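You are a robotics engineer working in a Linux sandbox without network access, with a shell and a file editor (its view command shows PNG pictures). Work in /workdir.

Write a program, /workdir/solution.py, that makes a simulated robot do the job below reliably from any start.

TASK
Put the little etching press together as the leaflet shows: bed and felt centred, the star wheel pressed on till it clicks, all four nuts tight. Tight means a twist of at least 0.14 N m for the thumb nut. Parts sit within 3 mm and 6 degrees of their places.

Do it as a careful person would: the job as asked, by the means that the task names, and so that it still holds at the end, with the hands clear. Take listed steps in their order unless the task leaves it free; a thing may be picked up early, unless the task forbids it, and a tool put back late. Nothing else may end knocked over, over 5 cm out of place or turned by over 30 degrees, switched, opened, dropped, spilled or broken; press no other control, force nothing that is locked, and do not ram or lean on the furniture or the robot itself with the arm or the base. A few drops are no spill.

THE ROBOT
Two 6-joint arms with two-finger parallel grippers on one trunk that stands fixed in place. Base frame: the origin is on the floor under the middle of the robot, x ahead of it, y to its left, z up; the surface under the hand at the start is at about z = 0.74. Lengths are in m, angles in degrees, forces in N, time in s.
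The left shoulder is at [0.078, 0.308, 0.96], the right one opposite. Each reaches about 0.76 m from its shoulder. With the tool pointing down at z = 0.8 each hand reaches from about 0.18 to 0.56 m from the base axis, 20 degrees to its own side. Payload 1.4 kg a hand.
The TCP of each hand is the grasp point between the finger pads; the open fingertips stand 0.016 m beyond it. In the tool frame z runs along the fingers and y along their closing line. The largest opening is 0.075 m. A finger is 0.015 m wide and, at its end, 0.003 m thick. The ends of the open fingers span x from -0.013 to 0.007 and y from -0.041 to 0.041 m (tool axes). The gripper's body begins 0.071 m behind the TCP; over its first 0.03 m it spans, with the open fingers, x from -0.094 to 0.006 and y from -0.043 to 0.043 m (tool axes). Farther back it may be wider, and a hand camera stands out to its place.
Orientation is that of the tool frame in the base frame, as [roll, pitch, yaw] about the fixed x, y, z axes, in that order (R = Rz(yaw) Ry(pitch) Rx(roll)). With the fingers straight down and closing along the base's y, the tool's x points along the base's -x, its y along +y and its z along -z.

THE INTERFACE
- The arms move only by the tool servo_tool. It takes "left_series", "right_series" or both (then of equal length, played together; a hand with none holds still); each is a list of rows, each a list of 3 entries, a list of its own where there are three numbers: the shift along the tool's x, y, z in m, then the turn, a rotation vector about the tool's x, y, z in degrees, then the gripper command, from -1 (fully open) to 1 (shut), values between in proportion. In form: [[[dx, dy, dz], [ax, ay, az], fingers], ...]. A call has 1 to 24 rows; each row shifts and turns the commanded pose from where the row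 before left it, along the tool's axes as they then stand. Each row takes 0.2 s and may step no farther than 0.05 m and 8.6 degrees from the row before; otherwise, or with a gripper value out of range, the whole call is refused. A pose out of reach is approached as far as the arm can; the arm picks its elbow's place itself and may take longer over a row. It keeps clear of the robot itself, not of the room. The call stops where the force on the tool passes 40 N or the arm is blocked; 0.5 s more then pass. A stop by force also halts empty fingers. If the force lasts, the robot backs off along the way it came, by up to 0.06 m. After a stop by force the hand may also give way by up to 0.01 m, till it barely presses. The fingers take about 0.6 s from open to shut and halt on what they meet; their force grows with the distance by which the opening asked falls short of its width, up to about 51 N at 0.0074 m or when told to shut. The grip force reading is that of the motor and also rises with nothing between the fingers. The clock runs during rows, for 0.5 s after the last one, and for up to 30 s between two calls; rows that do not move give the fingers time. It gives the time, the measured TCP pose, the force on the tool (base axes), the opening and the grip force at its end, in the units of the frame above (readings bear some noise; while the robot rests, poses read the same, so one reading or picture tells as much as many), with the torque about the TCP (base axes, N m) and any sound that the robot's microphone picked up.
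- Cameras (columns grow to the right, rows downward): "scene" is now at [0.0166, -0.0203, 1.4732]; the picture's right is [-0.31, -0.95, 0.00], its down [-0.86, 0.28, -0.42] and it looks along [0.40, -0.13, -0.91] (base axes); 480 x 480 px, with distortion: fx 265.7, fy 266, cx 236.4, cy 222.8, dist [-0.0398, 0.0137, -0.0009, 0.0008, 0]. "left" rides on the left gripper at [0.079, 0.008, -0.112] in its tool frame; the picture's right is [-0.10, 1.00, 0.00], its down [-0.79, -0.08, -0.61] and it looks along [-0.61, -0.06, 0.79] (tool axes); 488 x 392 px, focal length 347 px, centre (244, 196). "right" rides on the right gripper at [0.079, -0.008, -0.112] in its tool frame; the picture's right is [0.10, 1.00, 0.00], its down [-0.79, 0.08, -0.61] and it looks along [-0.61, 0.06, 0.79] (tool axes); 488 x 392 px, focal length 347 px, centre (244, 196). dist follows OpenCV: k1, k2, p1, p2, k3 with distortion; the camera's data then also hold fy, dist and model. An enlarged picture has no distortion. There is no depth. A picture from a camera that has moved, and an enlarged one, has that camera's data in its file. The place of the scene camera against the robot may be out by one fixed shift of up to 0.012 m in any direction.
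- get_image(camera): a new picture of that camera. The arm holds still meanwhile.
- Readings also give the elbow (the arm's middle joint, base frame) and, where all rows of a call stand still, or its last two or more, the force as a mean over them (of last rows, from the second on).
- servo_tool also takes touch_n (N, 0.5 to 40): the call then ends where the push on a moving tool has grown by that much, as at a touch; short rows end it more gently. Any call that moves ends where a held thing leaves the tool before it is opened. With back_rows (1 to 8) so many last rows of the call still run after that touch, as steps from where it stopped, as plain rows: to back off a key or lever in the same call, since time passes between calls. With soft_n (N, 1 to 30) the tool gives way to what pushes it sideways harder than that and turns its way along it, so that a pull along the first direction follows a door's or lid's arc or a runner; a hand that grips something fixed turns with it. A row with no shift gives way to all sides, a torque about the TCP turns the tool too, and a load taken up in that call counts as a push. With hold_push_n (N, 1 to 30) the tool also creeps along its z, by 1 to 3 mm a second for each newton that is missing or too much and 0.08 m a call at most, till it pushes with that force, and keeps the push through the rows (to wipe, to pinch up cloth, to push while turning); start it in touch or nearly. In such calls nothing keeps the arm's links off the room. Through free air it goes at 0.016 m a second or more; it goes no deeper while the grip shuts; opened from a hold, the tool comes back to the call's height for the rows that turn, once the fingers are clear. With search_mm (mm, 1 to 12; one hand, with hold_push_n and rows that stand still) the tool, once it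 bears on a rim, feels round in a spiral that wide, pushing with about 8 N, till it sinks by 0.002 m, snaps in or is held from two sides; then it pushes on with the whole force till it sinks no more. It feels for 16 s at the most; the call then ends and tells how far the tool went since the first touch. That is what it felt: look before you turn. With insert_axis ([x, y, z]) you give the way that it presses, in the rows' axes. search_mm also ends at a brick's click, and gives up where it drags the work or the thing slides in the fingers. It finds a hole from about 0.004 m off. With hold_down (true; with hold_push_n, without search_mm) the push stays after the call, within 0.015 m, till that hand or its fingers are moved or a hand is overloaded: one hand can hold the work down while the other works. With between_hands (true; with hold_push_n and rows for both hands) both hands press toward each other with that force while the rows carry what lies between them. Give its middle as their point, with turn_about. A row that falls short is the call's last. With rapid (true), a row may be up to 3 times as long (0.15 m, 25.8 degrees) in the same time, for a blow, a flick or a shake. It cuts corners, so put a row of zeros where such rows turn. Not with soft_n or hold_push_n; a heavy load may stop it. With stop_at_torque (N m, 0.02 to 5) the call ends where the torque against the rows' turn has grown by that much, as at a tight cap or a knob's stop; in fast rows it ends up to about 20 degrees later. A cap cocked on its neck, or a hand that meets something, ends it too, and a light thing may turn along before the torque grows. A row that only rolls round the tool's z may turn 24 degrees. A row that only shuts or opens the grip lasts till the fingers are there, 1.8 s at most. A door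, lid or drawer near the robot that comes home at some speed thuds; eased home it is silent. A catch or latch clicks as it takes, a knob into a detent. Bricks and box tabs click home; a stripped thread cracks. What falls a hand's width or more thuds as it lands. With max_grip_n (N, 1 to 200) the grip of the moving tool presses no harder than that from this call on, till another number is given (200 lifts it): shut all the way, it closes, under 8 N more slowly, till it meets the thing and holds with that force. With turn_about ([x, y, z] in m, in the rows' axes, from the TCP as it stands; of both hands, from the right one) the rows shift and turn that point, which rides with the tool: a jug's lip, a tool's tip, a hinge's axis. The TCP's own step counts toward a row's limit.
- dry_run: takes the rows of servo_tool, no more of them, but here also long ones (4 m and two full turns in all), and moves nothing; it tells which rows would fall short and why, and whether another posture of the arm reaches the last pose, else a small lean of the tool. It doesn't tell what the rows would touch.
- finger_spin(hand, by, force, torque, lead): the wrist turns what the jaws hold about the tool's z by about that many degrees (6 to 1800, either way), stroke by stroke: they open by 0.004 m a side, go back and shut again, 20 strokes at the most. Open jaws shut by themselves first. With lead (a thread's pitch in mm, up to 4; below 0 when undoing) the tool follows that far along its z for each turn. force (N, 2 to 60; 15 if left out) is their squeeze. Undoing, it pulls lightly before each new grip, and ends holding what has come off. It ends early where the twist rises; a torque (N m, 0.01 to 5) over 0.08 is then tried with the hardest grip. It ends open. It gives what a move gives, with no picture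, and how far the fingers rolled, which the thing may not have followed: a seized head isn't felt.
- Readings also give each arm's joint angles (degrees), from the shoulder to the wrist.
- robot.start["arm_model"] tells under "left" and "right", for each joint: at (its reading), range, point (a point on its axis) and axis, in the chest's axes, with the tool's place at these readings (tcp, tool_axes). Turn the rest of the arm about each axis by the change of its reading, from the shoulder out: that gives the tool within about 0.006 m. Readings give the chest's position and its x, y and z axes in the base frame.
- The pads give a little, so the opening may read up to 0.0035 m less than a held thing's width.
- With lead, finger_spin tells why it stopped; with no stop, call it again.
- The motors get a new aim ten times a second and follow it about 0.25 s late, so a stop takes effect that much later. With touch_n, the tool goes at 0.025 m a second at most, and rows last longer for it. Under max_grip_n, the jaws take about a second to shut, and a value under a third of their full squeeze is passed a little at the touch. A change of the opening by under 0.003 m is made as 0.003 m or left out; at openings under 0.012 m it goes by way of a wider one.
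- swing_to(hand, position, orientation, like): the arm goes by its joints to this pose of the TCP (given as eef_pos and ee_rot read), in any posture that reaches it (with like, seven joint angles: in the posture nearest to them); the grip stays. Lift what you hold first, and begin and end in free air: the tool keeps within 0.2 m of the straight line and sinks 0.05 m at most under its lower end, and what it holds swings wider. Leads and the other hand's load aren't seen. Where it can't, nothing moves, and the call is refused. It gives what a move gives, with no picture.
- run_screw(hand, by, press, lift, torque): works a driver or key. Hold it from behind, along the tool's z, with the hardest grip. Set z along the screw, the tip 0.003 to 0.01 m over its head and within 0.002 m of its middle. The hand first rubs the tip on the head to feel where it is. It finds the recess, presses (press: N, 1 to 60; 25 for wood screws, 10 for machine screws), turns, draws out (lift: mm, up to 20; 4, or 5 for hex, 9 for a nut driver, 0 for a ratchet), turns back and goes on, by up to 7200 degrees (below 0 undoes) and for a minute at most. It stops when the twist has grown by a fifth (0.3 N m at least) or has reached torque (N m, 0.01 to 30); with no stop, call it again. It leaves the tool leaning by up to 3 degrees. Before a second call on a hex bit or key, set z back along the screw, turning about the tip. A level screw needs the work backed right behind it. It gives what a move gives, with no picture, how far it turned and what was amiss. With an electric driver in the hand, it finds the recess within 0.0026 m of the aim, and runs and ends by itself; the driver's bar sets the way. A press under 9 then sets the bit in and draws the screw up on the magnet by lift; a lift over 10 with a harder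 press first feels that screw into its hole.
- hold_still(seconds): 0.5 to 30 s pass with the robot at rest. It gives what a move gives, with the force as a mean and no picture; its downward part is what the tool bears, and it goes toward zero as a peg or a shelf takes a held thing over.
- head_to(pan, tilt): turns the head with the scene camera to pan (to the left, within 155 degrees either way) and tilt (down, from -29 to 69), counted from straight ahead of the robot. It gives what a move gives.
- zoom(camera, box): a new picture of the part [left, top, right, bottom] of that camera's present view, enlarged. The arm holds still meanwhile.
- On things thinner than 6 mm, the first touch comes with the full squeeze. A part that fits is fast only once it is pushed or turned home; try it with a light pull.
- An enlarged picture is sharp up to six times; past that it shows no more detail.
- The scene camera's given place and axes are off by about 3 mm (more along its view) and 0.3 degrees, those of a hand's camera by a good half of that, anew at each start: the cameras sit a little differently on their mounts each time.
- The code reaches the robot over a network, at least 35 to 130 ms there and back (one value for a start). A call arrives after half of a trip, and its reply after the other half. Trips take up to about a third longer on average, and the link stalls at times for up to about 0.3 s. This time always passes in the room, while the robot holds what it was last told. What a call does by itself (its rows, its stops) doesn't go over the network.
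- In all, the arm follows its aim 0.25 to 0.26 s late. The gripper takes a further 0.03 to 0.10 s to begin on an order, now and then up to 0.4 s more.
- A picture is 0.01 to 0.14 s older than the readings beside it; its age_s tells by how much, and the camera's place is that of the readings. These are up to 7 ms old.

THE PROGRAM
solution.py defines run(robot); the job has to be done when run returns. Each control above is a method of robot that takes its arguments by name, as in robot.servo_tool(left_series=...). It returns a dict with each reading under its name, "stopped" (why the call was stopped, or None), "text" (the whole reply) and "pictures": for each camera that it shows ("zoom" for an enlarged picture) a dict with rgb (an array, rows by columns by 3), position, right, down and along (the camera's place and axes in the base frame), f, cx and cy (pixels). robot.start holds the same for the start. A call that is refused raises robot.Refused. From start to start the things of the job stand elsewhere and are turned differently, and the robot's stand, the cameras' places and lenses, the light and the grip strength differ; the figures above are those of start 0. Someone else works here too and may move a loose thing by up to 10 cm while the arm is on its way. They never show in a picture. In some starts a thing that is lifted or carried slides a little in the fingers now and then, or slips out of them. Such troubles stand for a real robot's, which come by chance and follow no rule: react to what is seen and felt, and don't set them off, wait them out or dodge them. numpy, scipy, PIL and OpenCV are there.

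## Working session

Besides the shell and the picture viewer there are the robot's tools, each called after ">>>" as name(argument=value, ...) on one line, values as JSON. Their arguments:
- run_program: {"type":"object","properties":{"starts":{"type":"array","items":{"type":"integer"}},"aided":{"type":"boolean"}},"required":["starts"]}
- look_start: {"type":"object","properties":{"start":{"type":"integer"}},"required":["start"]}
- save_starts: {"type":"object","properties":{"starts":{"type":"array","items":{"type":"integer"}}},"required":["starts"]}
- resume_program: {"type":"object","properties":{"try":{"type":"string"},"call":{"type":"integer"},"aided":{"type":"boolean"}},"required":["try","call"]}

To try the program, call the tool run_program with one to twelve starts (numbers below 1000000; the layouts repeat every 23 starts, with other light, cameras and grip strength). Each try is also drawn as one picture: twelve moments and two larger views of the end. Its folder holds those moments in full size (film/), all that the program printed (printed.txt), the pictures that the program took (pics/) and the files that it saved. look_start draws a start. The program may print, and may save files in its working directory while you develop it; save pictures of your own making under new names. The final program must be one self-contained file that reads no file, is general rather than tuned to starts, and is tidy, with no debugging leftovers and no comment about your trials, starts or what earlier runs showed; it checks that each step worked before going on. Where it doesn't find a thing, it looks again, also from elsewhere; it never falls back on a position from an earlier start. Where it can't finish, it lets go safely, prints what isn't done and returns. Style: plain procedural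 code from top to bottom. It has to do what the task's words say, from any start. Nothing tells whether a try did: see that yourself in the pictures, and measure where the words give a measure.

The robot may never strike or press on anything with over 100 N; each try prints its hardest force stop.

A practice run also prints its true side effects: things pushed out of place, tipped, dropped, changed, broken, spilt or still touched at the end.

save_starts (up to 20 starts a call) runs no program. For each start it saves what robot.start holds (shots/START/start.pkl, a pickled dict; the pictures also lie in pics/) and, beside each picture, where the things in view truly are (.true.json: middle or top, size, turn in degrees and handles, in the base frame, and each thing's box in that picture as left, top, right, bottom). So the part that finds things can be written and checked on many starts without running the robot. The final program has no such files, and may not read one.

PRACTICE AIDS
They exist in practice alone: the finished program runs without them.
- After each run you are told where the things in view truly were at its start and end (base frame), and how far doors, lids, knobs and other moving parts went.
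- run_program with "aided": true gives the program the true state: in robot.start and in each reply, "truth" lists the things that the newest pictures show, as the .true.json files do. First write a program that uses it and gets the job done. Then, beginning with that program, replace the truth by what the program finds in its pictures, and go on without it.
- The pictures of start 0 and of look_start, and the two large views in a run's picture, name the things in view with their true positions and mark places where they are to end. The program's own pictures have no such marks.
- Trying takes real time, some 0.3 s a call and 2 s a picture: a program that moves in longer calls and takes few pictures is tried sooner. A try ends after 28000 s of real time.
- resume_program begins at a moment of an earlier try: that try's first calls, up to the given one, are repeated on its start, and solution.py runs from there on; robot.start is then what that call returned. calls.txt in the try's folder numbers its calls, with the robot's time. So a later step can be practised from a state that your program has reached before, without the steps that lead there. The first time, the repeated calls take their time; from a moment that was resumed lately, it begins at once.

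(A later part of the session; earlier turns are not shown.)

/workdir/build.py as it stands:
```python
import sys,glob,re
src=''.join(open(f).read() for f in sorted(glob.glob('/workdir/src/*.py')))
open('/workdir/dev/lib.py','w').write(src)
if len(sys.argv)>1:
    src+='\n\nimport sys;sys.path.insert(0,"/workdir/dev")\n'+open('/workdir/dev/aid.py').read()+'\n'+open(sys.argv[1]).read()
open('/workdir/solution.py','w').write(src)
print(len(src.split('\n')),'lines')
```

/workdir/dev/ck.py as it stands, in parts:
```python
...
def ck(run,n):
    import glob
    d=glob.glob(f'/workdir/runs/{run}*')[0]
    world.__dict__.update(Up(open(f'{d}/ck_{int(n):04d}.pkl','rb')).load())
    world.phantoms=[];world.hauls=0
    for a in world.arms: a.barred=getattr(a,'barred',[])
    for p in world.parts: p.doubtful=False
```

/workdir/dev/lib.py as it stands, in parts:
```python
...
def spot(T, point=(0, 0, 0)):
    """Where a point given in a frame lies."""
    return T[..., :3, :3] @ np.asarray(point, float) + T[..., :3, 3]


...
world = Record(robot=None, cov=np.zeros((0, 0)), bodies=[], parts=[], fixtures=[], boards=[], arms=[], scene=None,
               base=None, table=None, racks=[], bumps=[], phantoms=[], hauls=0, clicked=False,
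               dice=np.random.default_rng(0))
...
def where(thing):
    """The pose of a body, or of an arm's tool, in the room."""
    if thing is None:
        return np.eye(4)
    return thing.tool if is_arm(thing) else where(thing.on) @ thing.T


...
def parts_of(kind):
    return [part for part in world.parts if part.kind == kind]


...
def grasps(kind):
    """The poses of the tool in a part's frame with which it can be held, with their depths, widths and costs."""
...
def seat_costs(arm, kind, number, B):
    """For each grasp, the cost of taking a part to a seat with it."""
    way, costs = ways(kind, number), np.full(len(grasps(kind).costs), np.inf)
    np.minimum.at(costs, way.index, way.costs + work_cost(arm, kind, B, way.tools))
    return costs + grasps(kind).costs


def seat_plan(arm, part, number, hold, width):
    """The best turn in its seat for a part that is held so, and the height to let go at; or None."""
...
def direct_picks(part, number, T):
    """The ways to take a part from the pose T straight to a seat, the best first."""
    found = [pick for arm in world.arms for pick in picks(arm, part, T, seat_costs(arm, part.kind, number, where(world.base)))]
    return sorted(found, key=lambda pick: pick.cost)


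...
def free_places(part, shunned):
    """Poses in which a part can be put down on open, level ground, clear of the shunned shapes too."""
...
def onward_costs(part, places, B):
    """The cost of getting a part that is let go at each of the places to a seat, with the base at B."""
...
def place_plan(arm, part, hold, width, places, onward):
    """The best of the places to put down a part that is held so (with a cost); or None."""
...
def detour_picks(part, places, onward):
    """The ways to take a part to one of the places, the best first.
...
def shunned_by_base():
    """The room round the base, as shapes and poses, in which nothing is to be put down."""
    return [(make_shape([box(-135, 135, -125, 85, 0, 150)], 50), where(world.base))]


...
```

```bash
cd /workdir && cat src/87*.py; cat dev/plan3.py; cat dev/x_go.py
```

```text
# ---------------------------------------------------------------- the wheel and the nuts

NUT_WIDTH, NUT_OPENING, PITCH = 23.2, 32.0, 1.0

# The twists (N m) beyond the joints' own drag from which a nut counts as snug and as tight, and the most to give it.
SNUG, TIGHT, MOST_TWIST = 0.08, 0.2, 0.5


def hold_down(arm, aims):
    """Press the base onto the table with an empty hand, clear of the other one's aims; False if it cannot get there."""
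    B, second = where(world.base), shapes_of(other(arm)) + [(gripper_shape(22), T) for T in aims]
    costs = brace_costs(arm, B) + crowding(inverse(B) @ other(arm).tool[None])[:, 0] / 2
    some = cheapest(costs, 60)
    tools = B @ braces().tools[some]
    shapes = [(gripper_shape(0), tools)] + limbs(arm, solve(arm, tools))[1:]
    room = np.min([clearance(shape, poses, second, 30) for shape, poses in shapes], axis=0)
    for i in cheapest(np.where(room > 8, costs[some] + (30 - room) / 3, np.inf), 1):
        set_fingers(arm, 0, max_grip_n=15)
        travel(arm, lifted(tools[i], 40))
        look(arm.camera, [world.base] + parts_of('cheek'))
        for height in (25, 7):
            steer(arm, lifted(where(world.base) @ braces().tools[some[i]], height), 1.5)
        slide(arm, lifted(arm.tool, -10), 3, touch_n=8)
        servo([(arm, [arm.aim] * 8)], hold_push_n=25, hold_down=True)
        return True
    return False


def press(arm, most):
    """Push the wheel along its shaft, harder and harder until it clicks, and ease off again.

    Each joint is given its share of the push, so that the soft wrist keeps its angles and the wheel stays straight.
    """
    wrist, start, trim = STIFFNESS < 1, arm.read, np.zeros(6)
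    for push in np.arange(6, most + 1, 4):
        trim += 0.8 * (start - arm.read)
        aim = np.where(wrist, start + trim, arm.read) + push * push_lead(arm, arm.read, where(world.base))
        poses = in_rows(arm, [forward(arm, aim)])
        stopped = servo([(arm, poses + poses[-1:] * 2)])
        log('press', push, stopped, 'F', arm.force, 'T', arm.torque, 'moved', (arm.read - start).round(1), 'lead', (aim - arm.read).round(1), between(forward(arm, start), forward(arm, arm.read)).round(1))
        if stopped or world.clicked or norm(spot(forward(arm, arm.read)) - spot(forward(arm, start))) > 25:
            break
    slack = np.where(wrist, start, arm.read - 0.3 * push * push_lead(arm, arm.read, where(world.base)))
    servo([(arm, in_rows(arm, forward(arm, np.linspace(solve(arm, arm.aim), slack, 10)[1:])))])


def press_home(arm, seat):
    """Press the wheel on until it clicks, with the other hand holding the base down if a light push does not do."""
    for most in (16, 42, 42):
        if world.clicked:
            return
        lead = push_lead(arm, arm.read, where(world.base))
        aims = forward(arm, true_joints(arm) + np.array([[12], [24], [36]]) * lead)
        braced = most > 20 and hold_down(other(arm), aims)
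        before = arm.tool
        press(arm, most)
        moved = between(before, arm.tool) * [1, 1, 0, 0, 0, 1]
        if braced:
            relax(other(arm))
            withdraw(other(arm))
            park(other(arm))
        if norm(moved[:2]) > 9:
            world.base.T = flat(nudge(before, moved) @ inverse(before) @ world.base.T)
        loosen(world.base, six((2 + norm(moved[:2]) / 4, 0.01), (0.01, 1 + abs(moved[5]))))
        after_contact(arm, seat)


def press_again(wheel):
    """Take hold of the wheel on its shaft and press it home."""
    B, T = where(world.base), where(wheel)
    options = [pick for arm in world.arms for pick in picks(arm, wheel, T, grasps('wheel').costs, 100)]
    costs = np.array([pick.own + work_cost(pick.arm, 'wheel', B, inverse(B) @ T @ pick.hold[None])[0] for pick in options])
    for i in cheapest(costs, 1):
        if grip(wheel, options[i]):
            wheel.seated, seat = False, SEATS['wheel'][0] @ symmetries('wheel', True)
            seat = seat[(seat[:, :3, :3] * (inverse(B) @ T)[:3, :3]).sum((1, 2)).argmax()]
            press_home(options[i].arm, seat)
            release(options[i].arm, Record(seat=seat, number=0))


def round_rod(number, tool, angles):
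    """The poses of a tool that turns a nut down its rod by these angles."""
    axis = where(world.base) @ SEATS['nut'][number]
    return axis @ shift(-PITCH / 360 * angles[:, None] * Z) @ turn(Z, -angles) @ inverse(axis) @ tool


def start_thread(arm, number):
    """Turn the nut in the hand onto its rod, and try with a light pull whether its thread has caught."""
    tools = round_rod(number, lifted(arm.tool, -1), np.arange(1, 21) * 7.5)
    free = np.minimum(leeway(arm, tools), leeway(arm, lifted(tools, 25))) > 3
    free &= room_along(arm, solve(arm, tools), 3, False) > 1
    follow(arm, tools[:max(np.r_[free, False].argmin(), 6)])
    relax(arm)
    before, aim = arm.tool, arm.aim
    slide(arm, lifted(before, 9), 3, touch_n=9)
    rise = spot(arm.tool, PINCH)[2] - spot(before, PINCH)[2]
    log('pull', round(rise, 1), arm.force, between(before, arm.tool).round(1))
    if rise < 4.5:
        servo([(arm, in_rows(arm, [aim]))])
    return rise < 4.5


def stroke_for(nut):
    """The best stroke on a nut: the arm, its tool's first pose in the base's frame and the angle."""
    way, B, best = ways('nut', nut.number), where(world.base), Record(cost=np.inf)
    options = list(itertools.product(world.arms, (30, 60, 90, 120, 150)))
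    costs = np.array([work_cost(arm, 'nut', B, way.tools, angle) + 500 / angle for arm, angle in options])
    costs += grasps('nut').costs[way.index] + way.costs / 2
    for k in np.argsort(costs.min(1)):
        arm, angle = options[k]
        for i in cheapest(costs[k], 150):
            if costs[k, i] < best.cost - 0.5:
                tools = B @ about_rod(way.tools[i], np.arange(0, angle + 1, 15))
                room = room_cost(tools, np.full(len(tools), NUT_WIDTH + 2), obstacles(arm, [nut]), [10 * Z]).max()
                best = min(best, Record(cost=costs[k, i] + room, arm=arm, tool=way.tools[i], angle=angle),
                           key=lambda stroke: stroke.cost)
    if best.cost == np.inf:
        raise Trouble('no way to turn a nut')
    return best


def nut_height(nut):
    return height_over(nut, SEATS['nut'][nut.number])


def at_nut(nut, stroke, angles=0.0):
    """The poses of the tool, so far into a stroke, at a nut as it is seen now."""
    return where(world.base) @ shift(spot(nut.T) - spot(SEATS['nut'][nut.number])) @ about_rod(stroke.tool, angles)


def reach_nut(nut, stroke):
    """Bring the open fingers round a nut on its rod."""
    arm, seat = stroke.arm, SEATS['nut'][nut.number]
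    use(arm)
    set_fingers(arm, NUT_OPENING)
    travel(arm, hover_above(arm, at_nut(nut, stroke), NUT_OPENING))
    if not measure(nut, seat, [arm.camera]):
        if not second_look(arm, nut, seat):
            unseat(nut)
            nut.found = False
            raise Trouble('a nut has gone from its rod')
        travel(arm, hover_above(arm, at_nut(nut, stroke), NUT_OPENING))
    steer(arm, lifted(at_nut(nut, stroke), 17), 1.5, 1)
    look(arm.camera, [nut])
    steer(arm, lifted(at_nut(nut, stroke), 14), 1.2)
    if feel_toward(arm, at_nut(nut, stroke), 3):
        raise Trouble('the fingers do not get round a nut')


def note_twist(nut, twist):
    """Take in the twist read after a turn; while the nut is still high on its rod, that is the joints' drag."""
    if nut_height(nut) > 5:
        nut.drags.append(twist)
    twist -= np.clip(np.median(nut.drags or [0.09]), 0.03, 0.25)
    nut.twist, nut.tight = twist, min(nut.twist, twist) > TIGHT


def turn_nut(nut, stroke, level):
    """Grip a nut and turn it, in smaller steps as its twist grows, till the stroke ends or it is far enough."""
    arm, turned = stroke.arm, 0
    steer(arm, at_nut(nut, stroke), 1.5, 1)
    start, lead = arm.tool, between(forward(arm, arm.read), arm.aim)
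    arm.fingers = 1.0
    while turned < stroke.angle and not (turned and far_enough(nut, level)):
        step = 8 if nut.twist > TIGHT else 15 if nut.twist > SNUG else 30 if nut_height(nut) < 4.2 else 150
        goal = min(turned + step, stroke.angle)
        tools = round_rod(nut.number, start, np.linspace(turned, goal, int((goal - turned) / 7.6) + 2)[1:])
        stopped = follow(arm, tools, lead, max_grip_n=32, stop_at_torque=MOST_TWIST)
        miss = between(tools[-1], arm.tool)
        log('stroke', nut.number, 'STOP' if stopped else '-', goal, arm.torque, arm.force, f'open {arm.opening:.1f}', miss.round(1), f'h {nut_height(nut):.2f}')
        if arm.opening < NUT_WIDTH - 4 or norm(miss[:3]) > 8 and not stopped or stopped and 'torque' not in stopped:
            set_fingers(arm, NUT_OPENING)
            raise Trouble('a stroke on a nut went astray')
        note_twist(nut, MOST_TWIST if stopped else arm.torque[2])
        turned = goal - max(miss[5], 0) * bool(stopped)
        if stopped:
            break
    nut.T = nudge(nut.T, -turned * np.r_[PITCH / 360 * Z, Z])
    loosen(nut, six((0.1, 0.3), (0.3, 8)))
    return turned


def far_enough(nut, level):
    """Whether a nut is down to a level (mm over its seat) or snug; with no level, whether it is tight."""
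    if level is None:
        return nut.tight
    return nut_height(nut) < level or nut_height(nut) < 5 and nut.twist > SNUG


def screw(number, level):
    """Turn the nut on a rod, stroke by stroke, down to a level or (None) tight."""
    mount('nut')
    nut = next(nut for nut in parts_of('nut') if nut.number == number)
    nut.tight = False
    if far_enough(nut, level):
        return
    stroke = stroke_for(nut)
    arm = stroke.arm
    reach_nut(nut, stroke)
    for count in range(3000 // stroke.angle):
        turned = turn_nut(nut, stroke, level)
        if far_enough(nut, level):
            break
        arm.fingers = fingers_for(NUT_OPENING)
        follow(arm, at_nut(nut, stroke, np.linspace(turned, 0, int(turned / 8) + 2)))
        if count % 2 == 0:
            look(arm.camera, [nut])
    relax(arm)
    set_fingers(arm, NUT_OPENING)
    withdraw(arm)
    if not far_enough(nut, level):
        raise Trouble('a nut turns without coming down')


def off_centre():
    """How far the bed and the felt are from the middle of the press, in the base's axes."""
    return np.array([spot(part.T) * [1, 1, 0] for part in mounted() if part.kind in LAYERS])


def watch_bed(moved, mm):
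    """Allow for the bed and the felt having moved by about so much, give or take so many mm along the press."""
    for part in mounted():
        if part.kind in LAYERS:
            part.T = shift(moved * [1, 1, 0]) @ part.T
            loosen(part, np.array([1, 0.3, 0.05, 0.05, 0.05, 0.2]) * mm)


def slide_bed(bed, pick):
    """Take the bed by its sides, and slide it to the middle by sight."""
    arm = pick.arm
    if not reach_for(bed, pick):
        return
    set_fingers(arm, 0, max_grip_n=25)
    moved, stopped = 0 * Z, None
    for _ in range(8):
        watch_bed(moved, 1.5)
        measure(bed, SEATS['bed'][0], [arm.camera, world.scene])
        miss, axes, before = -off_centre().mean(0), where(world.base)[:3, :3], spot(arm.tool)
        if norm(miss) < 0.7 or stopped:
            break
        stopped = slide(arm, shift(axes @ miss) @ arm.tool, 1, touch_n=14)
        moved = axes.T @ (spot(arm.tool) - before)
    relax(arm)
    set_fingers(arm, pick.width + 9)
    withdraw(arm)


def centre_bed(within):
    """Look whether the bed and the felt are still in the middle, and slide them back there if not."""
    bed = parts_of('bed')[0]
    for count in range(4):
        watch_bed(0 * Z, 2)
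        for arm in world.arms:
            park(arm)
        measure(bed, SEATS['bed'][0], [world.scene])
        any(second_look(arm, bed, SEATS['bed'][0]) for arm in world.arms[::1 if spot(where(bed))[1] > 0 else -1])
        log('centre', off_centre().round(1).tolist())
        if norm(off_centre()).max() < within + 0.4 * count or norm(off_centre().mean(0)) < 0.8 or count == 3:
            return
        options = [pick for arm in world.arms for pick in picks(arm, bed, where(bed), grasps('bed').costs)]
        if not options:
            raise Trouble('no way to take hold of the bed')
        slide_bed(bed, min(options, key=lambda pick: pick.cost))
from plan import *
O=[]
def m_take(part,pick):
    a=pick.arm;a.load=part;a.width=pick.width;part.source=where(part);a.tool=where(part)@pick.square;part.T=inverse(pick.square);part.on=a
    O.append(f'{part.kind}:{a.name[0]}{pick.cost:.0f}');return True
def rest(a):
    a.load=None;a.tool=forward(a,a.read)
def m_put(arm,T):
    p=arm.load;p.on=None;p.T=lying(p.kind,fallen(p,T))[0];rest(arm);O.append(f'PUT{P6(p.T)[[0,1,5]]}')
def m_draw(p,h):
    p.T=p.T@nudge(np.eye(4),0.9*between(np.eye(4),h.swing));O.append(f'HOOK {p.kind} {h.arm.name[0]}{h.cost:.0f} lean{angle_between(h.tools[0,:3,2],-Z):.0f} {[q.kind for q in h.hinderers]} {P6(p.T)[[0,1,5]]}')
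def m_release(arm,plan):
    p=arm.load;p.T=plan.seat;p.on=world.base;p.seated=True;p.number=plan.number;rest(arm);O[-1]+=f'>{plan.cost:.0f}'+(f'd{plan.drop:.0f}' if plan.drop else '')
def m_haul(pk,path):
    world.base.T=shift(-SAG_INWARD*X*(len(pk)>1))@path[-1];O.append(('MOVE' if len(pk)>1 else 'PULL')+f'{P6(world.base.T)[[0,1,5]]}')
lib.take=m_take;lib.put_down=m_put;lib.draw_nearer=m_draw;lib.release=m_release;lib.haul=m_haul
lib.insert=lambda a,p:p;lib.lay_true=lambda *a:0;lib.find_missing=lambda:0
lib.press_home=lambda *a:setattr(world,'clicked',True)
def go(name,first=True,kinds=SEATS):
    t0=time.time();O.append(f'{P6(where(world.base))[[0,1,5]]}')
    for p in world.parts: p.doubtful=False;p.twist=0
    try:
        if first: place_base();O.append(f'J{job_costs(where(world.base)[None])[0]:.0f}')
        for k in kinds: mount(k)
    except Trouble as e: O.append('TROUBLE '+str(e))
    print(name,' | '.join(O),f'{time.time()-t0:.0f}s\n',flush=True);O.clear()
if __name__=='__main__':
    for a in sys.argv[1:]:
        if ':' in a:
            from ck import ck
            reset();ck(*a.split(':'));world.hauls=0;go(a,not mounted(),[k for k in SEATS if k!='nut'])
        else: scene(int(a));world.hauls=0;go(a)
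import traceback,resource
_adv=advance
def advance(kind):
    if os.path.exists('/workdir/dev/until.txt') and kind in open('/workdir/dev/until.txt').read().split():
        log('UNTIL');sys.stdout.flush();raise SystemExit
    _adv(kind);save(kind)
_screw=screw
def screw(n,d):
    log('screw',n,d);_screw(n,d);save('screw')
_fh=free_hands
def free_hands():
    save('trouble?');_fh()
_T=Trouble.__init__
def _init(s,*a):
    _T(s,*a)
    if 'look from' not in a[0]: log('TROUBLE',*a,[f.name for f in traceback.extract_stack()[-5:-1]])
Trouble.__init__=_init
_attempt=attempt
def attempt(step,*a,**k):
    def f(*a):
        try: step(*a)
        except Trouble: raise
        except Exception: log('EXCEPTION');traceback.print_exc(limit=-4,file=sys.stdout);raise
    return _attempt(f,*a,**k)
_gr=get_ready
def get_ready():
    if getattr(world,'calls0',0): return
    _gr();log(world.red,[spot(b.T) for b in world.boards],[p.kind for p in missing()]);save()
_wake,_lp,_pb=wake,list_parts,place_base
def wake(robot):
    if not restore(robot): _wake(Spy(robot));_lp()
def list_parts(): pass
def place_base():
    if not mounted(): _pb()
_run=run
def run(robot):
    _run(robot);save('end')
    log('END',[(q.kind,seat_miss(q,SEATS[q.kind][q.number]).round(1)[:3].tolist()) for q in mounted()])
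    log(f'cpu {time.process_time():.0f} rss {resource.getrusage(0).ru_maxrss/1e3:.0f}')
```

```bash
cd /workdir && cat src/40*.py src/50*.py
```

```text
# ---------------------------------------------------------------- what is known, and how well

world = Record(robot=None, cov=np.zeros((0, 0)), bodies=[], parts=[], fixtures=[], boards=[], arms=[], scene=None,
               base=None, table=None, racks=[], bumps=[], phantoms=[], hauls=0, clicked=False,
               dice=np.random.default_rng(0))

USUAL_LOAD = np.array([0, 9, 5, 0.4, 0, 0])
PLAY = np.array([0.17, 0.06, 0.04, 0.05, 0.1, 0.08])
WANDER = np.array([0.05, 0.07, 0.07, 0.1, 0.1, 0.1])


def claim(sigmas):
    """Add unknowns with these standard deviations to the filter and return their indices."""
    count = len(world.cov)
    world.cov = np.pad(world.cov, (0, len(sigmas)))
    world.cov[count:, count:] = np.diag(np.square(sigmas))
    return slice(count, count + len(sigmas))


def six(mm, degrees):
    """Standard deviations of a pose; each argument is one number, or a pair for level and upright."""
    return np.concatenate([np.broadcast_to(v, 2)[[0, 0, 1]] for v in (mm, degrees)]).astype(float)


def add_body(T, sigmas, on=None, **more):
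    """A rigid body with pose T in the frame of what it is on: an arm, another body or (None) the room."""
    body = Record(T=T, on=on, slot=claim(sigmas), **more)
    world.bodies.append(body)
    return body


def is_arm(thing):
    return hasattr(thing, 'side')


def error_terms(arm, u, play):
    """A joint is off by a constant, by its sag, by its play and by a wandering rest: the four factors."""
    return np.stack([1 + 0 * u, gravity_load(arm, u) - USUAL_LOAD, play + 0 * u, 1 + 0 * u], axis=-2)


def joint_error(arm, u, play=0):
    return (error_terms(arm, u, play) * arm.error).sum(-2)


def true_joints(arm):
    return arm.read + joint_error(arm, arm.read, arm.play)


def where(thing):
    """The pose of a body, or of an arm's tool, in the room."""
    if thing is None:
        return np.eye(4)
    return thing.tool if is_arm(thing) else where(thing.on) @ thing.T


def both(R):
    return np.kron(np.eye(2), R[:3, :3])


def lever(offset):
    """How a point at an offset shifts and turns with a nudge."""
    L = np.eye(6)
    L[:3, 3:] = np.cross(np.eye(3), offset).T * RAD
    return L


def sway(thing, point):
    """How a point riding on a thing shifts and turns with each unknown of the filter."""
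    J = np.zeros((6, len(world.cov)))
    if thing is None:
        return J
    if is_arm(thing):
        frames = links(thing, true_joints(thing))
        axes = [T[:3, :3] @ axis for T, axis in zip(frames, JOINT_AXES)]
        screws = np.array([np.r_[np.cross(a, point - spot(T)) * RAD, a] for T, a in zip(frames, axes)]).T
        J[:, thing.slot] = np.hstack([screws * term for term in error_terms(thing, thing.read, thing.play)])
        return J
    J[:, thing.slot] = lever(point - spot(where(thing))) @ both(where(thing.on))
    return J + sway(thing.on, point)


def absorb(H, information, pull):
    """Kalman update with a measurement of H @ unknowns, given by its information matrix and vector."""
    cross = world.cov @ H.T
    gain = cross @ np.linalg.inv(np.eye(len(H)) + information @ H @ cross)
    change = gain @ pull
    world.cov = world.cov - gain @ information @ cross.T
    world.cov = (world.cov + world.cov.T) / 2
    for body in world.bodies:
        body.T = nudge(body.T, change[body.slot])
    for arm in world.arms:
        arm.error += change[arm.slot].reshape(4, 6)
        arm.tool = forward(arm, true_joints(arm))


def spread(body, sigmas):
    """The covariance of a body's pose if it shifts, and turns about its middle or the fingers, by sigmas."""
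    pivot = PINCH if is_arm(body.on) else spot(body.T, (body.shape.low + body.shape.high) / 2)
    L = lever(spot(body.T) - pivot) * sigmas
    return L @ L.T


def assume(body, T, sigmas):
    """Take it as measured that a body has the pose T on what it is on."""
    information = np.linalg.inv(spread(body, sigmas))
    absorb(np.eye(len(world.cov))[body.slot], information, information @ between(body.T, T))


def loosen(body, sigmas):
    """Allow for the body having moved."""
    world.cov[body.slot, body.slot] += spread(body, sigmas)


def unsettle(arm):
    """Allow for the joints having given way, unread, to a new load."""
    rest = slice(arm.slot.stop - 6, arm.slot.stop)
    world.cov[rest, rest] += np.diag(WANDER ** 2)


def attach(body, holder):
    """From now on the body rides on holder."""
    T = where(body)
    F = both(where(holder)).T @ (sway(body, spot(T)) - sway(holder, spot(T)))
    rows = F @ world.cov
    rows[:, body.slot] = rows @ F.T
    world.cov[body.slot, :], world.cov[:, body.slot] = rows, rows.T
    body.T, body.on = inverse(where(holder)) @ T, holder


def restart(body, T, sigmas, holder=None):
    """Forget where a body was, and begin anew from a pose in the room."""
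    world.cov[body.slot, :] = world.cov[:, body.slot] = 0
    body.T, body.on = inverse(where(holder)) @ T, holder
    loosen(body, sigmas)


def note_joints(arm, u):
    """Follow the arm to new joint readings."""
    change = u - arm.read
    play = np.clip(arm.play + change / PLAY, -1, 1)
    keep = np.exp(-np.abs(change).max() / 25)
    rest = slice(arm.slot.stop - 6, arm.slot.stop)
    world.cov[rest, :] *= keep
    world.cov[:, rest] *= keep
    world.cov[rest, rest] += np.diag((1 - keep ** 2) * WANDER ** 2 + (0.15 * PLAY * (play - arm.play)) ** 2)
    arm.error[3] *= keep
    arm.read, arm.play = u, play
    arm.tool = forward(arm, true_joints(arm))


def tool_reading(reply, arm):
    T = shift(np.array(reply[arm.name + '_eef_pos']) * 1000)
    T[:3, :3] = Rotation.from_euler('xyz', reply[arm.name + '_ee_rot'], degrees=True).as_matrix()
    return T


def camera_reading(picture):
    U, _, V = np.linalg.svd(np.c_[picture['right'], picture['down'], picture['along']])
    return frame(np.array(picture['position']) * 1000, *(U @ V).T)


def add_camera(name, picture, T, sigmas, on=None):
    height, width = picture['rgb'].shape[:2]
    return add_body(T, sigmas, on, name=name, given=T, size=np.array([width, height]), f=picture['f'],
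                    centre=np.array([picture['cx'], picture['cy']]), barrel=picture.get('dist', [0, 0])[:2])


def wake(robot):
    """Set up the arms and cameras from the first readings."""
    world.robot = robot
    pictures = robot.start['pictures']
    world.scene = add_camera('scene', pictures['scene'], camera_reading(pictures['scene']), six(7, 0.4))
    for name, side in (('left', 1), ('right', -1)):
        sigmas = np.r_[2, 2.5, 2, 3, 1.5, 2.5, 0, 0.25, 0.25, 0.3, 0.3, 0.3, 0.04 + 0 * PLAY, WANDER]
        arm = Record(name=name, side=side, slot=claim(sigmas), error=np.zeros((4, 6)), play=np.zeros(6), load=None,
                     opening=robot.start[name + '_opening'] * 1000, fingers=-1.0, force=np.zeros(3), barred=[])
        arm.error[2] = -PLAY
        arm.aim = tool_reading(robot.start, arm)
        arm.read = solve(arm, arm.aim)
        arm.tool = arm.aim
        arm.camera = add_camera(name, pictures[name], inverse(arm.aim) @ camera_reading(pictures[name]),
                                six(1.5, 0.25), arm)
        world.arms.append(arm)


# ---------------------------------------------------------------- fitting models to pictures

NOTHING = Record(score=0.0, amount=0.0, surprise=0.0)


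def pixels(view, points):
    """Where points given in the camera's frame lie in a view."""
    return points[..., :2] / np.maximum(points[..., 2:], 1) * view.f + view.centre


def make_view(camera, rgb, f, centre):
    return Record(camera=camera, rgb=rgb, f=f, centre=np.array(centre), size=np.array(rgb.shape[1::-1]),
                  smooth=cv2.GaussianBlur(rgb.astype(np.float32), (0, 0), 0.8))


def zoom(camera, low, high, most=6):
    """An enlarged view of at least this box of the camera's picture."""
    share = np.clip(((high - low) / camera.size).max(), 1 / most, 1)
    half = camera.size * share / 2
    middle = np.clip((low + high) / 2, half, camera.size - half)
    box_ = np.r_[middle - half, middle + half].clip(0, np.tile(camera.size, 2))
    picture = world.robot.zoom(camera=camera.name, box=box_.tolist())['pictures']['zoom']
    if camera.on is not None:
        note_joints(camera.on, solve(camera.on, camera_reading(picture) @ inverse(camera.given)))
    return make_view(camera, picture['rgb'], picture['f'], (picture['cx'], picture['cy']))


def plain_pixels(camera, points):
    """Where points of the room lie in a camera's own picture, with the lens's distortion."""
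    seen = apply(inverse(where(camera)), points)
    flat = (seen[:, :2] / np.maximum(seen[:, 2:], 1)).clip(-1.2, 1.2)
    r2 = (flat ** 2).sum(1, keepdims=True)
    return flat * (1 + camera.barrel[0] * r2 + camera.barrel[1] * r2 ** 2) * camera.f + camera.centre


def zoom_on(camera, points, margin=8.0):
    """An enlarged view of points of the room, with a margin in mm around them."""
    uv = plain_pixels(camera, points)
    pad = margin * camera.f / norm(points - spot(where(camera))).min()
    return zoom(camera, (uv.min(0) - pad).clip(0, camera.size), (uv.max(0) + pad).clip(0, camera.size),
                6 if camera.on is None else 4)


def screens(part, view):
    """All that may hide a part from a camera: shapes, their poses and how much to shrink them by."""
    things = [(board.shape, where(board), 2.5) for board in world.boards]
    things += [(body.shape, where(body), 0.12) for body in world.parts if body is not part and body.found]
    things += [(gripper_shape(round(arm.opening), arm is not view.camera.on), arm.tool, -0.6) for arm in world.arms]
    return things + [(limb, T, 0) for arm in world.arms for limb, T in limbs(arm, true_joints(arm))]


def in_sight(points, eye, things):
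    """Which points of the room none of the things hides from eye."""
    clear = np.ones(len(points), bool)
    if not len(points):
        return clear
    middle = points.mean(0)
    spread, way = norm(points - middle).max(), unit(middle - eye)
    for shape, T, slack in things:
        centre = spot(T, (shape.low + shape.high) / 2) - eye
        off = norm(centre - way * np.clip(centre @ way, 0, norm(middle - eye)))
        if off < spread + norm(shape.high - shape.low) / 2 and clear.any():
            back = inverse(T)
            clear[clear] = ~hidden(shape, apply(back, points[clear]), spot(back, eye), slack)
    return clear


def edge_samples(shape, T, view, C, things):
    """The visible edge points of a shape at T from a camera at C, with their pixels, normals and weights."""
    eye = spot(inverse(T), spot(C))
    points, tangents = outline(shape, eye)
    M = inverse(C) @ T
    seen = apply(M, points)
    uv = pixels(view, seen)
    keep = np.flatnonzero((seen[:, 2] > 20) & ((uv > 3) & (uv < view.size - 4)).all(1))
    keep = keep[~hidden(shape, points[keep], eye)]
    keep = keep[in_sight(apply(T, points[keep]), spot(C), things)]
    way = (pixels(view, apply(M, points[keep] + 0.1 * tangents[keep])) - uv[keep]) * 10
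    return Record(points=points[keep], uv=uv[keep], normals=unit(way)[:, ::-1] * [-1, 1],
                  weights=np.minimum(1, norm(way) * shape.step / 3))


def edge_slopes(samples, T, view, C):
    """How far each sample moves along its normal for a nudge of the shape."""
    room = apply(T, samples.points)
    seen = apply(inverse(C), room)
    slope = np.c_[samples.normals, -(samples.normals * seen[:, :2]).sum(1) / seen[:, 2]] * view.f / seen[:, 2:]
    slope = slope @ C[:3, :3].T
    return np.c_[slope, np.cross(room - spot(T), slope) * RAD], pixels(view, seen)


def nearby_edges(view, samples, reach):
    """The four strongest edges of the picture along each sample's normal: their offsets and strengths (0 to 1)."""
    steps = np.arange(-reach - 2, reach + 3, dtype=np.float32)
    profile = 0
    for aside in (-1.5, 0, 1.5):
        start = samples.uv - 0.5 + samples.normals[:, ::-1] * [aside, -aside]
        grid = (start[:, None] + samples.normals[:, None] * steps[:, None]).astype(np.float32)
        profile = profile + cv2.remap(view.smooth, grid, None, cv2.INTER_LINEAR, borderMode=cv2.BORDER_REPLICATE)
    slope = norm(profile[:, 2:] - profile[:, :-2]) / 6
    a, b, c = slope[:, :-2], slope[:, 1:-1], slope[:, 2:]
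    peaks = np.where((b > a) & (b >= c), b, 0)
    offsets = (steps[2:-2] + 0.5 * (a - c) / np.minimum(a - 2 * b + c, -1e-6)) * (peaks > 0)
    best = np.argsort(-peaks, axis=1)[:, :4]
    peaks = np.take_along_axis(peaks, best, 1)
    return np.take_along_axis(offsets, best, 1), peaks ** 2 / (peaks ** 2 + 4.0 ** 2)


def likely_shifts(view, samples, reach, count):
    """The shifts (pixels) within reach at which the samples lie best on edges of their own direction."""
    low = (samples.uv.min(0) - reach - 4).clip(0).astype(int) // 2 * 2
    high = np.minimum(samples.uv.max(0) + reach + 4, view.size).astype(int) // 2 * 2
    small = cv2.resize(view.smooth[low[1]:high[1], low[0]:high[0]], None, fx=0.5, fy=0.5, interpolation=cv2.INTER_AREA)
    gx, gy = cv2.Sobel(small, -1, 1, 0) / 8, cv2.Sobel(small, -1, 0, 1) / 8
    r = int(reach / 2)
    bins = np.round(np.arctan2(samples.normals[:, 1], samples.normals[:, 0]) / np.pi * 8).astype(int) % 8
    cells = np.round((samples.uv - low) / 2 - 0.5).astype(int)
    votes = np.zeros((2 * r + 1, 2 * r + 1), np.float32)
    for b in np.unique(bins):
        c, s = np.cos(b * np.pi / 8), np.sin(b * np.pi / 8)
        head_on, aside = ((gx * c + gy * s) ** 2).sum(2), ((gy * c - gx * s) ** 2).sum(2)
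        match = cv2.GaussianBlur((head_on / (head_on + 4 * aside + 25)).astype(np.float32), (0, 0), 1)
        match = cv2.copyMakeBorder(match, r, r + 2, r, r + 2, cv2.BORDER_CONSTANT, value=0.1)
        for (u, v), weight in zip(cells[bins == b], samples.weights[bins == b]):
            votes += weight * match[v:v + 2 * r + 1, u:u + 2 * r + 1]
    peaks = np.argwhere(votes == cv2.dilate(votes, np.ones((5, 5), np.uint8)))
    return (peaks[np.argsort(-votes[tuple(peaks.T)])[:count], ::-1] - r) * 2.0


def settle(shape, T, step, view, C, things, prior, doubt):
    """Refine the nudge that lays a shape on the picture's edges, from about doubt pixels off."""
    stages = [(20, (8, 6, 4, 3)), (10, (3, 2.5, 2, 1.5)), (5, (1.5, 1, 1, 0.8))]
    for reach, widths in stages[0 if doubt > 3.5 else 1:]:
        samples = edge_samples(shape, nudge(T, step), view, C, things)
        if samples.weights.sum() < 8:
            return NOTHING
        offsets, strengths = nearby_edges(view, samples, reach)
        for width in np.repeat(widths, 2):
            J, uv = edge_slopes(samples, nudge(T, step), view, C)
            misses = offsets - ((uv - samples.uv) * samples.normals).sum(1, keepdims=True)
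            shares = strengths * np.exp(-0.5 * (misses / width) ** 2)
            shares /= shares.sum(1, keepdims=True) + 0.15
            information = J.T @ (J * (shares.sum(1) * samples.weights / width ** 2)[:, None])
            pull = J.T @ ((shares * misses).sum(1) * samples.weights / width ** 2) + information @ step
            step = np.linalg.solve(information + prior, pull)
    amount = samples.weights.sum()
    return Record(score=shares.sum(1) @ samples.weights / amount, amount=amount, step=step, information=information,
                  pull=pull, surprise=np.sqrt(step @ prior @ step), T=nudge(T, step))


def fit(shape, T, cov, view, things, tries=3):
    """The best fit of a shape expected at T with the covariance cov; its score runs from 0 to about 0.85."""
    C = where(view.camera)
    samples = edge_samples(shape, T, view, C, things)
    if samples.weights.sum() < 8:
        return NOTHING
    cov = cov + 1e-4 * np.eye(6)
    prior = np.linalg.inv(cov)
    J = edge_slopes(samples, T, view, C)[0]
    doubt = np.sqrt(np.percentile(((J @ cov) * J).sum(1), 90))
    starts = [np.zeros(6)]
    if doubt > 3.5:
        shifts = likely_shifts(view, samples, min(3 * doubt, 150), tries)
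        starts = [np.linalg.solve(J.T @ J / 100 + prior, J.T @ (samples.normals @ s) / 100) for s in shifts]
    fits = [settle(shape, T, step, view, C, things, prior, doubt) for step in starts]
    return max(fits, key=lambda found: found.score and found.score - 0.002 * found.surprise ** 2)


def relative_sway(thing, camera, point):
    return sway(thing, point) - sway(camera, point)


def fit_error(part, view, rough=0.0):
    """The covariance of what even the best fit of a part gets wrong; it is largest along the line of sight."""
    way = spot(where(part), (part.shape.low + part.shape.high) / 2) - spot(where(view.camera))
    blur = 0.08 + 0.0005 * norm(way)
    cov = np.diag(six(blur + 4 * rough, 0.1 + 25 * blur / part.shape.radius + rough) ** 2)
    cov[:3, :3] += np.outer(way, way) * ((0.006 if view.camera.on else 0.025) + 1.2 * blur / part.shape.radius) ** 2
    return cov


def learn(part, view, found):
    """Update the filter with a fit; say whether the change was small enough to be taken at its word."""
    rough = 0.1 * max(norm(found.step[3:]), norm(found.step[:3]) / 5) * (view.camera.on is not None)
    rough *= rough > 0.2
    damp = np.linalg.inv(np.eye(6) + found.information @ fit_error(part, view, rough))
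    absorb(relative_sway(part, view.camera, spot(where(part))), damp @ found.information, damp @ found.pull)
    return not rough


def try_fit(part, view, extra=np.zeros(6)):
    """Fit a part where it is expected, with extra standard deviations allowed for its pose."""
    T = where(part)
    H = relative_sway(part, view.camera, spot(T))
    R = both(where(part.on))
    cov = H @ world.cov @ H.T + R @ spread(part, extra) @ R.T + fit_error(part, view) / 2
    no_spin = np.eye(6) - np.outer(*2 * [np.r_[0 * Z, T[:3, 1]]]) * (part.kind in ROLLERS)
    return fit(part.shape, T, no_spin @ cov @ no_spin, view, screens(part, view))


def mover(part):
    """What has moved if a part is not where it was: the whole press, if the part is held fast in it."""
    return world.base if part.seated and part.kind in ('cheek', 'guide', 'drive', 'top', 'block') else part


def slack_of(part):
    """How much a part may have moved unnoticed."""
    if part.on is None and part is world.base:
        return six((5, 0.01), (0.01, 4))
    if part.seated and part.kind in ('bridge', 'nut'):
        return six((0.4, 1.5), 3)
    return six(3, 8) if is_arm(part.on) else six((6, 1.5), (2, 8)) if part.on is None else six(2.5, 4)


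def follow_load(part, view, least):
    """See whether a part in the fingers has turned far about their line; if that fits better than least, take it."""
    cov, things = np.diag(six(2, 3) ** 2), screens(part, view)
    poses = part.on.tool @ shift(PINCH) @ turn(Y, np.arange(-63, 64, 6)) @ shift(-PINCH) @ part.T
    best = max((fit(part.shape, T, cov, view, things, 2) for T in poses), key=lambda found: found.score * (found.amount > 60))
    if best.score > least and best.amount > 60:
        restart(part, best.T, six(2, 3), part.on)


def sight(part, view, least=0.5):
    """Fit a part to a view and, if it is there or has moved just a little, learn from it."""
    found = try_fit(part, view)
    in_other_hand = is_arm(part.on) and part.on is not view.camera.on
    if is_arm(part.on) and not in_other_hand and found.amount > 60 and found.score < least:
        follow_load(part, view, max(0.58, try_fit(part, view, slack_of(part)).score + 0.05))
        found = try_fit(part, view)
    if found.amount > 45 and not in_other_hand and (found.score < 0.74 or found.surprise > 3.5):
        slack = slack_of(mover(part))
        moved = try_fit(part, view, slack)
        better = moved.score > max(least + 0.08, found.score + (0.05 if found.surprise < 3.5 else -0.01))
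        better &= moved.surprise < 3.5 or part.kind in LAYERS or not part.seated
        if better and (part.on is not None or part is world.base or colour_share(part, moved.T, view) > 0.35):
            loosen(mover(part), slack)
            found = moved
    part.last = found
    if found.score < least or found.surprise > (6 if found.amount > 45 else 3) or found.amount < 25:
        return False
    for _ in range(2):
        if found.score < least or learn(part, view, found):
            break
        found = try_fit(part, view)
    return True


def look(camera, parts, points=None, margin=8.0):
    """Take an enlarged picture of some parts (or of the points given) and return those that were seen in it."""
    if points is None:
        points = np.concatenate([apply(where(part), part.shape.corners) for part in parts])
    H = relative_sway(parts[0], camera, points.mean(0))
    view = zoom_on(camera, points, margin + 2 * np.sqrt(np.diag(H @ world.cov @ H.T)[:3].max()))
    world.view = view
    return [part for part in parts if sight(part, view)]
```

```bash
cd /workdir && python3 build.py dev/x_go.py && cd dev && cat t9.py ck.py | head -80; timeout 500 python3 t9.py 2>&1 | tail -30
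```

```text
3405 lines
from plan3 import *
from ck import ck
ck('040_start62',116)
for p in world.parts: print(p.kind,p.found,p.seated,P6(where(p)))
print(open_seats('guide'))
for g in parts_of('guide'):
    print('guide',P6(where(g)), [round(c.cost) for c in direct_picks(g,0,where(g))[:3]])
    pl=open_picks(g)
    print(len(pl),[(round(p.cost),[q.kind for q in lying_in(p.room) if q is not g]) for p in pl[:10]])
    for a in world.arms:
        f=picks(a,g,where(g),grasps('guide').costs,60);print(a.name,[(round(p.cost),P6(p.hold)) for p in f[:3]])
        f=picks(a,g,where(g),seat_costs(a,'guide',0,where(world.base)),60,loose_parts());print(a.name,'direct',[(round(p.cost),P6(p.hold),[q.kind for q in lying_in([descent(p.span+7,where(g)@p.hold[None])]) if q is not g]) for p in f[:3]])
from off import *
def ck(run,n):
    import glob
    d=glob.glob(f'/workdir/runs/{run}*')[0]
    world.__dict__.update(Up(open(f'{d}/ck_{int(n):04d}.pkl','rb')).load())
    world.phantoms=[];world.hauls=0
    for a in world.arms: a.barred=getattr(a,'barred',[])
    for p in world.parts: p.doubtful=False
cheek True True [501.  66. 756.  -0.  -0.   9.]
cheek True True [513.  -9. 757.  -0.  -0.   9.]
bed True False [ 707. -268.  761.   -0.    0.   88.]
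bridge True False [632. 210. 761.  -0.  -1.  90.]
bridge True False [614. 333. 757. -29. -33.  91.]
felt True False [ 623. -295.  759.   -0.    0.   88.]
guide True False [555. 179. 756.  -1.  -0.  89.]
guide True False [557. 233. 754.  -2.  -2.  88.]
drive True False [ 536. -182.  764.   -0.   -1.  -92.]
top True False [ 534. -244.  764.   -0.    0.   89.]
wheel True False [ 496. -344.  749.   -0.   -0.   79.]
block True False [519. 281. 763.   0.  -0. 100.]
block True False [570. 342. 763.  -0.  -0.  80.]
nut True False [473. 179. 756.  -0.   0.  -1.]
nut True False [474. 296. 756.  -0.   0.  22.]
nut True False [436. 227. 750.  15. -26.   3.]
nut True False [431. 341. 752.  62. -72. -53.]
[0, 1]
guide [555. 179. 756.  -1.  -0.  89.] [25]
34 [(9, []), (9, []), (9, []), (9, []), (10, []), (10, []), (10, []), (10, []), (10, []), (11, [])]
left [(9, array([  0.,   2.,  15., 122., 122., -11.])), (9, array([  0.,   2.,  15., 122., 122., -11.])), (9, array([  0.,  10.,  15., 122., 122., -11.]))]
left direct [(25, array([  0.,  28.,  12., 104., 104., -38.]), [])]
right []
right direct []
guide [557. 233. 754.  -2.  -2.  88.] [25]
62 [(7, []), (7, []), (7, []), (8, []), (8, []), (8, []), (8, []), (8, []), (8, []), (8, [])]
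left [(7, array([  0.,   2.,  15., 122., 122., -11.])), (7, array([  0.,   2.,  15., 122., 122., -11.])), (7, array([ -0.,  -6.,  15., 122., 122., -11.]))]
left direct [(25, array([  0.,  28.,  12., 104., 104., -38.]), [])]
right []
right direct []
```

```bash
cd /workdir/dev && cat > t10.py <<'E'
from plan3 import *
from ck import ck
ck('040_start62',116)
print(P6(where(world.base)))
for g in parts_of('guide'):
    places=free_places(g,shunned_by_base());print(len(places), np.unique(spot(places).round()[:,:2],axis=0).tolist())
    onward=onward_costs(g,places,where(world.base));print(np.sort(onward)[::40].round())
    d=detour_picks(g,places,onward);print(len(d),[(round(p.cost),round(p.own),P6(p.hold)) for p in d[:4]])
    for p in d[:4]: print(place_plan(p.arm,g,p.square,p.width,places,onward))
    o=grasps('guide');print(len(o.costs),np.unique(o.depths,return_counts=True))
    for p in direct_picks(g,0,where(g)): print('direct',p.cost,p.own,seat_plan(p.arm,g,0,p.square,p.width))
    print(np.sort(seat_costs(world.arms[0],'guide',0,where(world.base)))[:200:10].round())
E
python3 t10.py
```

```text
[506.  29. 744.  -0.   0.   9.]
184 [[432.0, -560.0], [444.0, -620.0], [444.0, 460.0], [444.0, 508.0], [444.0, 616.0], [456.0, -512.0], [456.0, -464.0], [456.0, -416.0], [468.0, -584.0], [468.0, 580.0], [480.0, 436.0], [480.0, 484.0], [480.0, 532.0], [492.0, -536.0], [492.0, -488.0], [492.0, -440.0], [504.0, 400.0], [528.0, -464.0], [528.0, -128.0], [528.0, 472.0], [540.0, -416.0], [540.0, 424.0]]
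[5. 5. 5. 7. 7.]
0 []
432 (array([ 2,  8, 12, 15]), array([108, 108, 108, 108]))
direct 25.357228105270536 7.5848848009287675 None
[11. inf inf inf inf inf inf inf inf inf inf inf inf inf inf inf inf inf inf inf]
168 [[432.0, -548.0], [444.0, -620.0], [444.0, 424.0], [444.0, 544.0], [456.0, -464.0], [456.0, -416.0], [456.0, 484.0], [456.0, 604.0], [468.0, -572.0], [468.0, -512.0], [480.0, 448.0], [480.0, 520.0], [480.0, 568.0], [492.0, -440.0], [504.0, 412.0], [516.0, 472.0], [528.0, -464.0], [528.0, -128.0], [540.0, -416.0], [540.0, 436.0], [552.0, 232.0]]
[5. 5. 5. 7. 7.]
6 [(20, 6, array([  0.,   3.,  12., 122., 122., -11.])), (20, 6, array([  0.,   3.,  12., 122., 122., -11.])), (20, 5, array([ -0., -16.,  12., 122., 122., -11.])), (20, 8, array([  0.,  20.,  12., 127., 127.,  -0.]))]
<lib.Record object at 0x7fc0458e1610>
<lib.Record object at 0x7fc0458e16d0>
<lib.Record object at 0x7fc0458e0c50>
<lib.Record object at 0x7fc0458e1610>
432 (array([ 2,  8, 12, 15]), array([108, 108, 108, 108]))
direct 25.49758070527314 7.725237400931374 None
[11. inf inf inf inf inf inf inf inf inf inf inf inf inf inf inf inf inf inf inf]
```

```bash
cd /workdir && grep -n "get_at" src/*.py dev/aid.py && cat src/80*.py && cat ed.py
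```

```text
src/75_skills.py:288:def get_at(part, shunned, B):
src/80_base.py:131:        return get_at(part, [(FOOTPRINTS[1], T) for T in path], path[-1])
src/85_seat.py:235:        return get_at(loose[0], shunned_by_base(), where(world.base))
src/85_seat.py:257:        return get_at(strays[0], shunned_by_base(), where(world.base))


# ---------------------------------------------------------------- moving the base

CARRY_HEIGHT = 24

# The soft arms set the base down about so much nearer to the robot than they are told to.
SAG_INWARD = 7


def flat(T):
    """The pose of the base on the table that is nearest to T."""
    return shift([*spot(T)[:2], TABLE + FEET]) @ turn(Z, yaw_of(T))


def straight_path(goal):
    here = flat(where(world.base))
    step = between(here, goal)
    return nudge(here, step * np.linspace(0, 1, int(max(norm(step[:3]) / 8, abs(step[5]) / 3)) + 3)[:, None])


def blockers(poses, wheel=False):
    """The loose parts that lie in the way of the base, with its wheel if asked, at any of these poses."""
    return [part for part in loose_parts() if base_room(poses, [(part.shape, where(part))], wheel).min() < 8]


def post_picks(arm, corner, path):
    """The best ways for an arm to hold a post all along a path of the base."""
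    options, found = handles(), []
    some = np.flatnonzero(options.corners == corner)
    tools = path[:, None] @ options.poses[some]
    costs = options.costs[some] + reach_cost(arm, tools, [(CARRY_HEIGHT + 8) * Z]).max(0)
    things = obstacles(arm, [world.base])
    for i in cheapest(costs, 12):
        hold, width = options.poses[some[i]], options.widths[some[i]]
        passes = np.concatenate([tools[[0, -1], i], lifted(tools[:, i], CARRY_HEIGHT)])
        if clearance(gripper_shape(round(width + 10)), passes, things).min() > 8:
            found.append(Record(arm=arm, hold=hold, square=hold, width=width, span=width, cost=costs[i]))
    return found


def hands_apart(left, right, path):
    """The least distance between the two arms while they carry the base along a path."""
    room = 30.0
    for B in path[[0, len(path) // 2, -1]]:
        first, second = ([(gripper_shape(round(pick.width + 10)), B @ pick.hold)] + limbs(pick.arm, solve(pick.arm, B @ pick.hold))
                         for pick in (left, right))
        room = min([room] + [clearance(shape, T[None], second, 30)[0] for shape, T in first])
    return room


def carry_picks(path):
    """The grasps with which both hands carry the base along a path; or None."""
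    pairs = [(left, right) for corner in range(4) for left, right in
             itertools.product(post_picks(world.arms[0], corner, path), post_picks(world.arms[1], 3 - corner, path))]
    for left, right in sorted(pairs, key=lambda pair: pair[0].cost + pair[1].cost)[:40]:
        if hands_apart(left, right, path) > 25:
            return [left, right]


def together(arms, holds, path, loaded=True):
    """Move the hands that hold the base along a path of it; unless they are to stay loaded, they end up slack."""
    aims, fade = [], np.linspace(1, 0, len(path))[1:, None]
    for arm, hold in zip(arms, holds):
        tools = nudge(path[1:] @ hold, fade * between(path[0] @ hold, arm.tool))
        lead = between(forward(arm, arm.read), arm.aim) * (1 + 0 * fade if loaded else fade)
        poses = nudge(aims_for(arm, solve(arm, tools)), lead)
        aims.append((arm, np.concatenate([poses, poses[-1:]])))
    return servo(aims)


def find_base(arm):
    """Look where the base has got to on the table."""
    base, expected = world.base, flat(where(world.base))
    restart(base, expected, six((6, 0.3), (0.05, 4)))
    base.found = True
    if not look(arm.camera, [base]) or base.last.score < 0.66:
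        for arm in world.arms:
            park(arm)
        base.found = False
        search(surroundings(shift([50 * X + 50 * Y, -50 * X - 50 * Y]) @ expected), [base])
        if not base.found:
            raise Trouble('the base is not where it was left')
        base.T = nearest_twin('base', base.T, expected)
    look(world.scene, [base])


def haul(picks, path):
    """Carry the base along a path with two hands, or pull it with one."""
    arms = [pick.arm for pick in picks]
    try:
        if all(grip(world.base, pick) for pick in picks):
            holds = [inverse(path[0]) @ arm.tool for arm in arms]
            high = lifted(path, CARRY_HEIGHT if len(arms) == 2 else 8)
            together(arms, holds, nudge(path[0], between(path[0], high[0]) * np.linspace(0, 1, 8)[:, None]))
            together(arms, holds, high[[0] * 5])
            if not together(arms, holds, high):
                together(arms, holds, high[[-1] * 4])
            there = flat(arms[0].tool @ inverse(holds[0]))
            if norm(between(there, path[-1])[:2]) < 15:
                there = path[-1]
            together(arms, holds, nudge(there, between(path[0], high[0]) * np.linspace(1, 0.15, 12)[:, None]), False)
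    finally:
        holding = [arm for arm in arms if arm.load]
        for arm in holding:
            let_go(arm, None)
        for arm in holding:
            withdraw(arm)
    find_base(arms[-1])


def pull_nearer():
    """Pull the base some way by one post, to where both hands can take it; False if there is no such way."""
    here, options = flat(where(world.base)), []
    fixed = [(body.shape, body.T) for body in world.boards + world.fixtures]
    for corner, length in itertools.product(range(4), (50, 90)):
        path = straight_path(here @ shift(length * unit([(corner // 2 - 0.5) * 168, (corner % 2 - 0.5) * 73, 0])))
        gain = spot(here)[0] - spot(path[-1])[0]
        if gain > 10 and stands_safely(path[-1], 10) and base_room(path[2:], fixed, False).min() > 6:
            cost = min(carry_costs(path[-1:])[0, 0], 60) - gain / 20
            options += [(cost + pick.cost, pick, path) for arm in world.arms for pick in post_picks(arm, corner, path)]
    if options:
        _, pick, path = min(options, key=lambda option: option[0])
        clear_and_haul([pick], path, path[2:])
    return bool(options)


def clear_and_haul(picks, path, swept):
    """Move the base along a path, unless a part that lies where it sweeps has to be set aside first."""
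    for part in blockers(swept):
        return get_at(part, [(FOOTPRINTS[1], T) for T in path], path[-1])
    world.hauls += len(picks) > 1
    haul(picks, path)


def move_base(goals):
    """Move the base to the first of these poses that it can be carried to, or else nearer; False if it stays."""
    for goal in goals:
        path = straight_path(shift(SAG_INWARD * X) @ goal)
        picks = carry_picks(path)
        if picks:
            clear_and_haul(picks, path, np.concatenate([lifted(path, CARRY_HEIGHT - 4), path[-1:]]))
            return True
    return pull_nearer()


def place_base():
    """Bring the base to where the arms can best work on it."""
    places = stances()
    costs = job_costs(places)
    for _ in range(10):
        find_missing()
        goals = better_stances(places, costs, 5 * world.hauls ** 2)
        if not len(goals) or not move_base(goals):
            return
import glob
def path(f): return glob.glob(f'/workdir/src/{f}*')[0] if f[0].isdigit() else f
def sub(f,a,b,n=1):
    f=path(f);s=open(f).read();assert s.count(a)>=1,(f,a);open(f,'w').write(s.replace(a,b) if n==0 else s.replace(a,b,n))
def cut(f,a,b,new):
    f=path(f);s=open(f).read();i=s.index(a);j=s.index(b,i) if b else len(s);open(f,'w').write(s[:i]+new+s[j:])
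```

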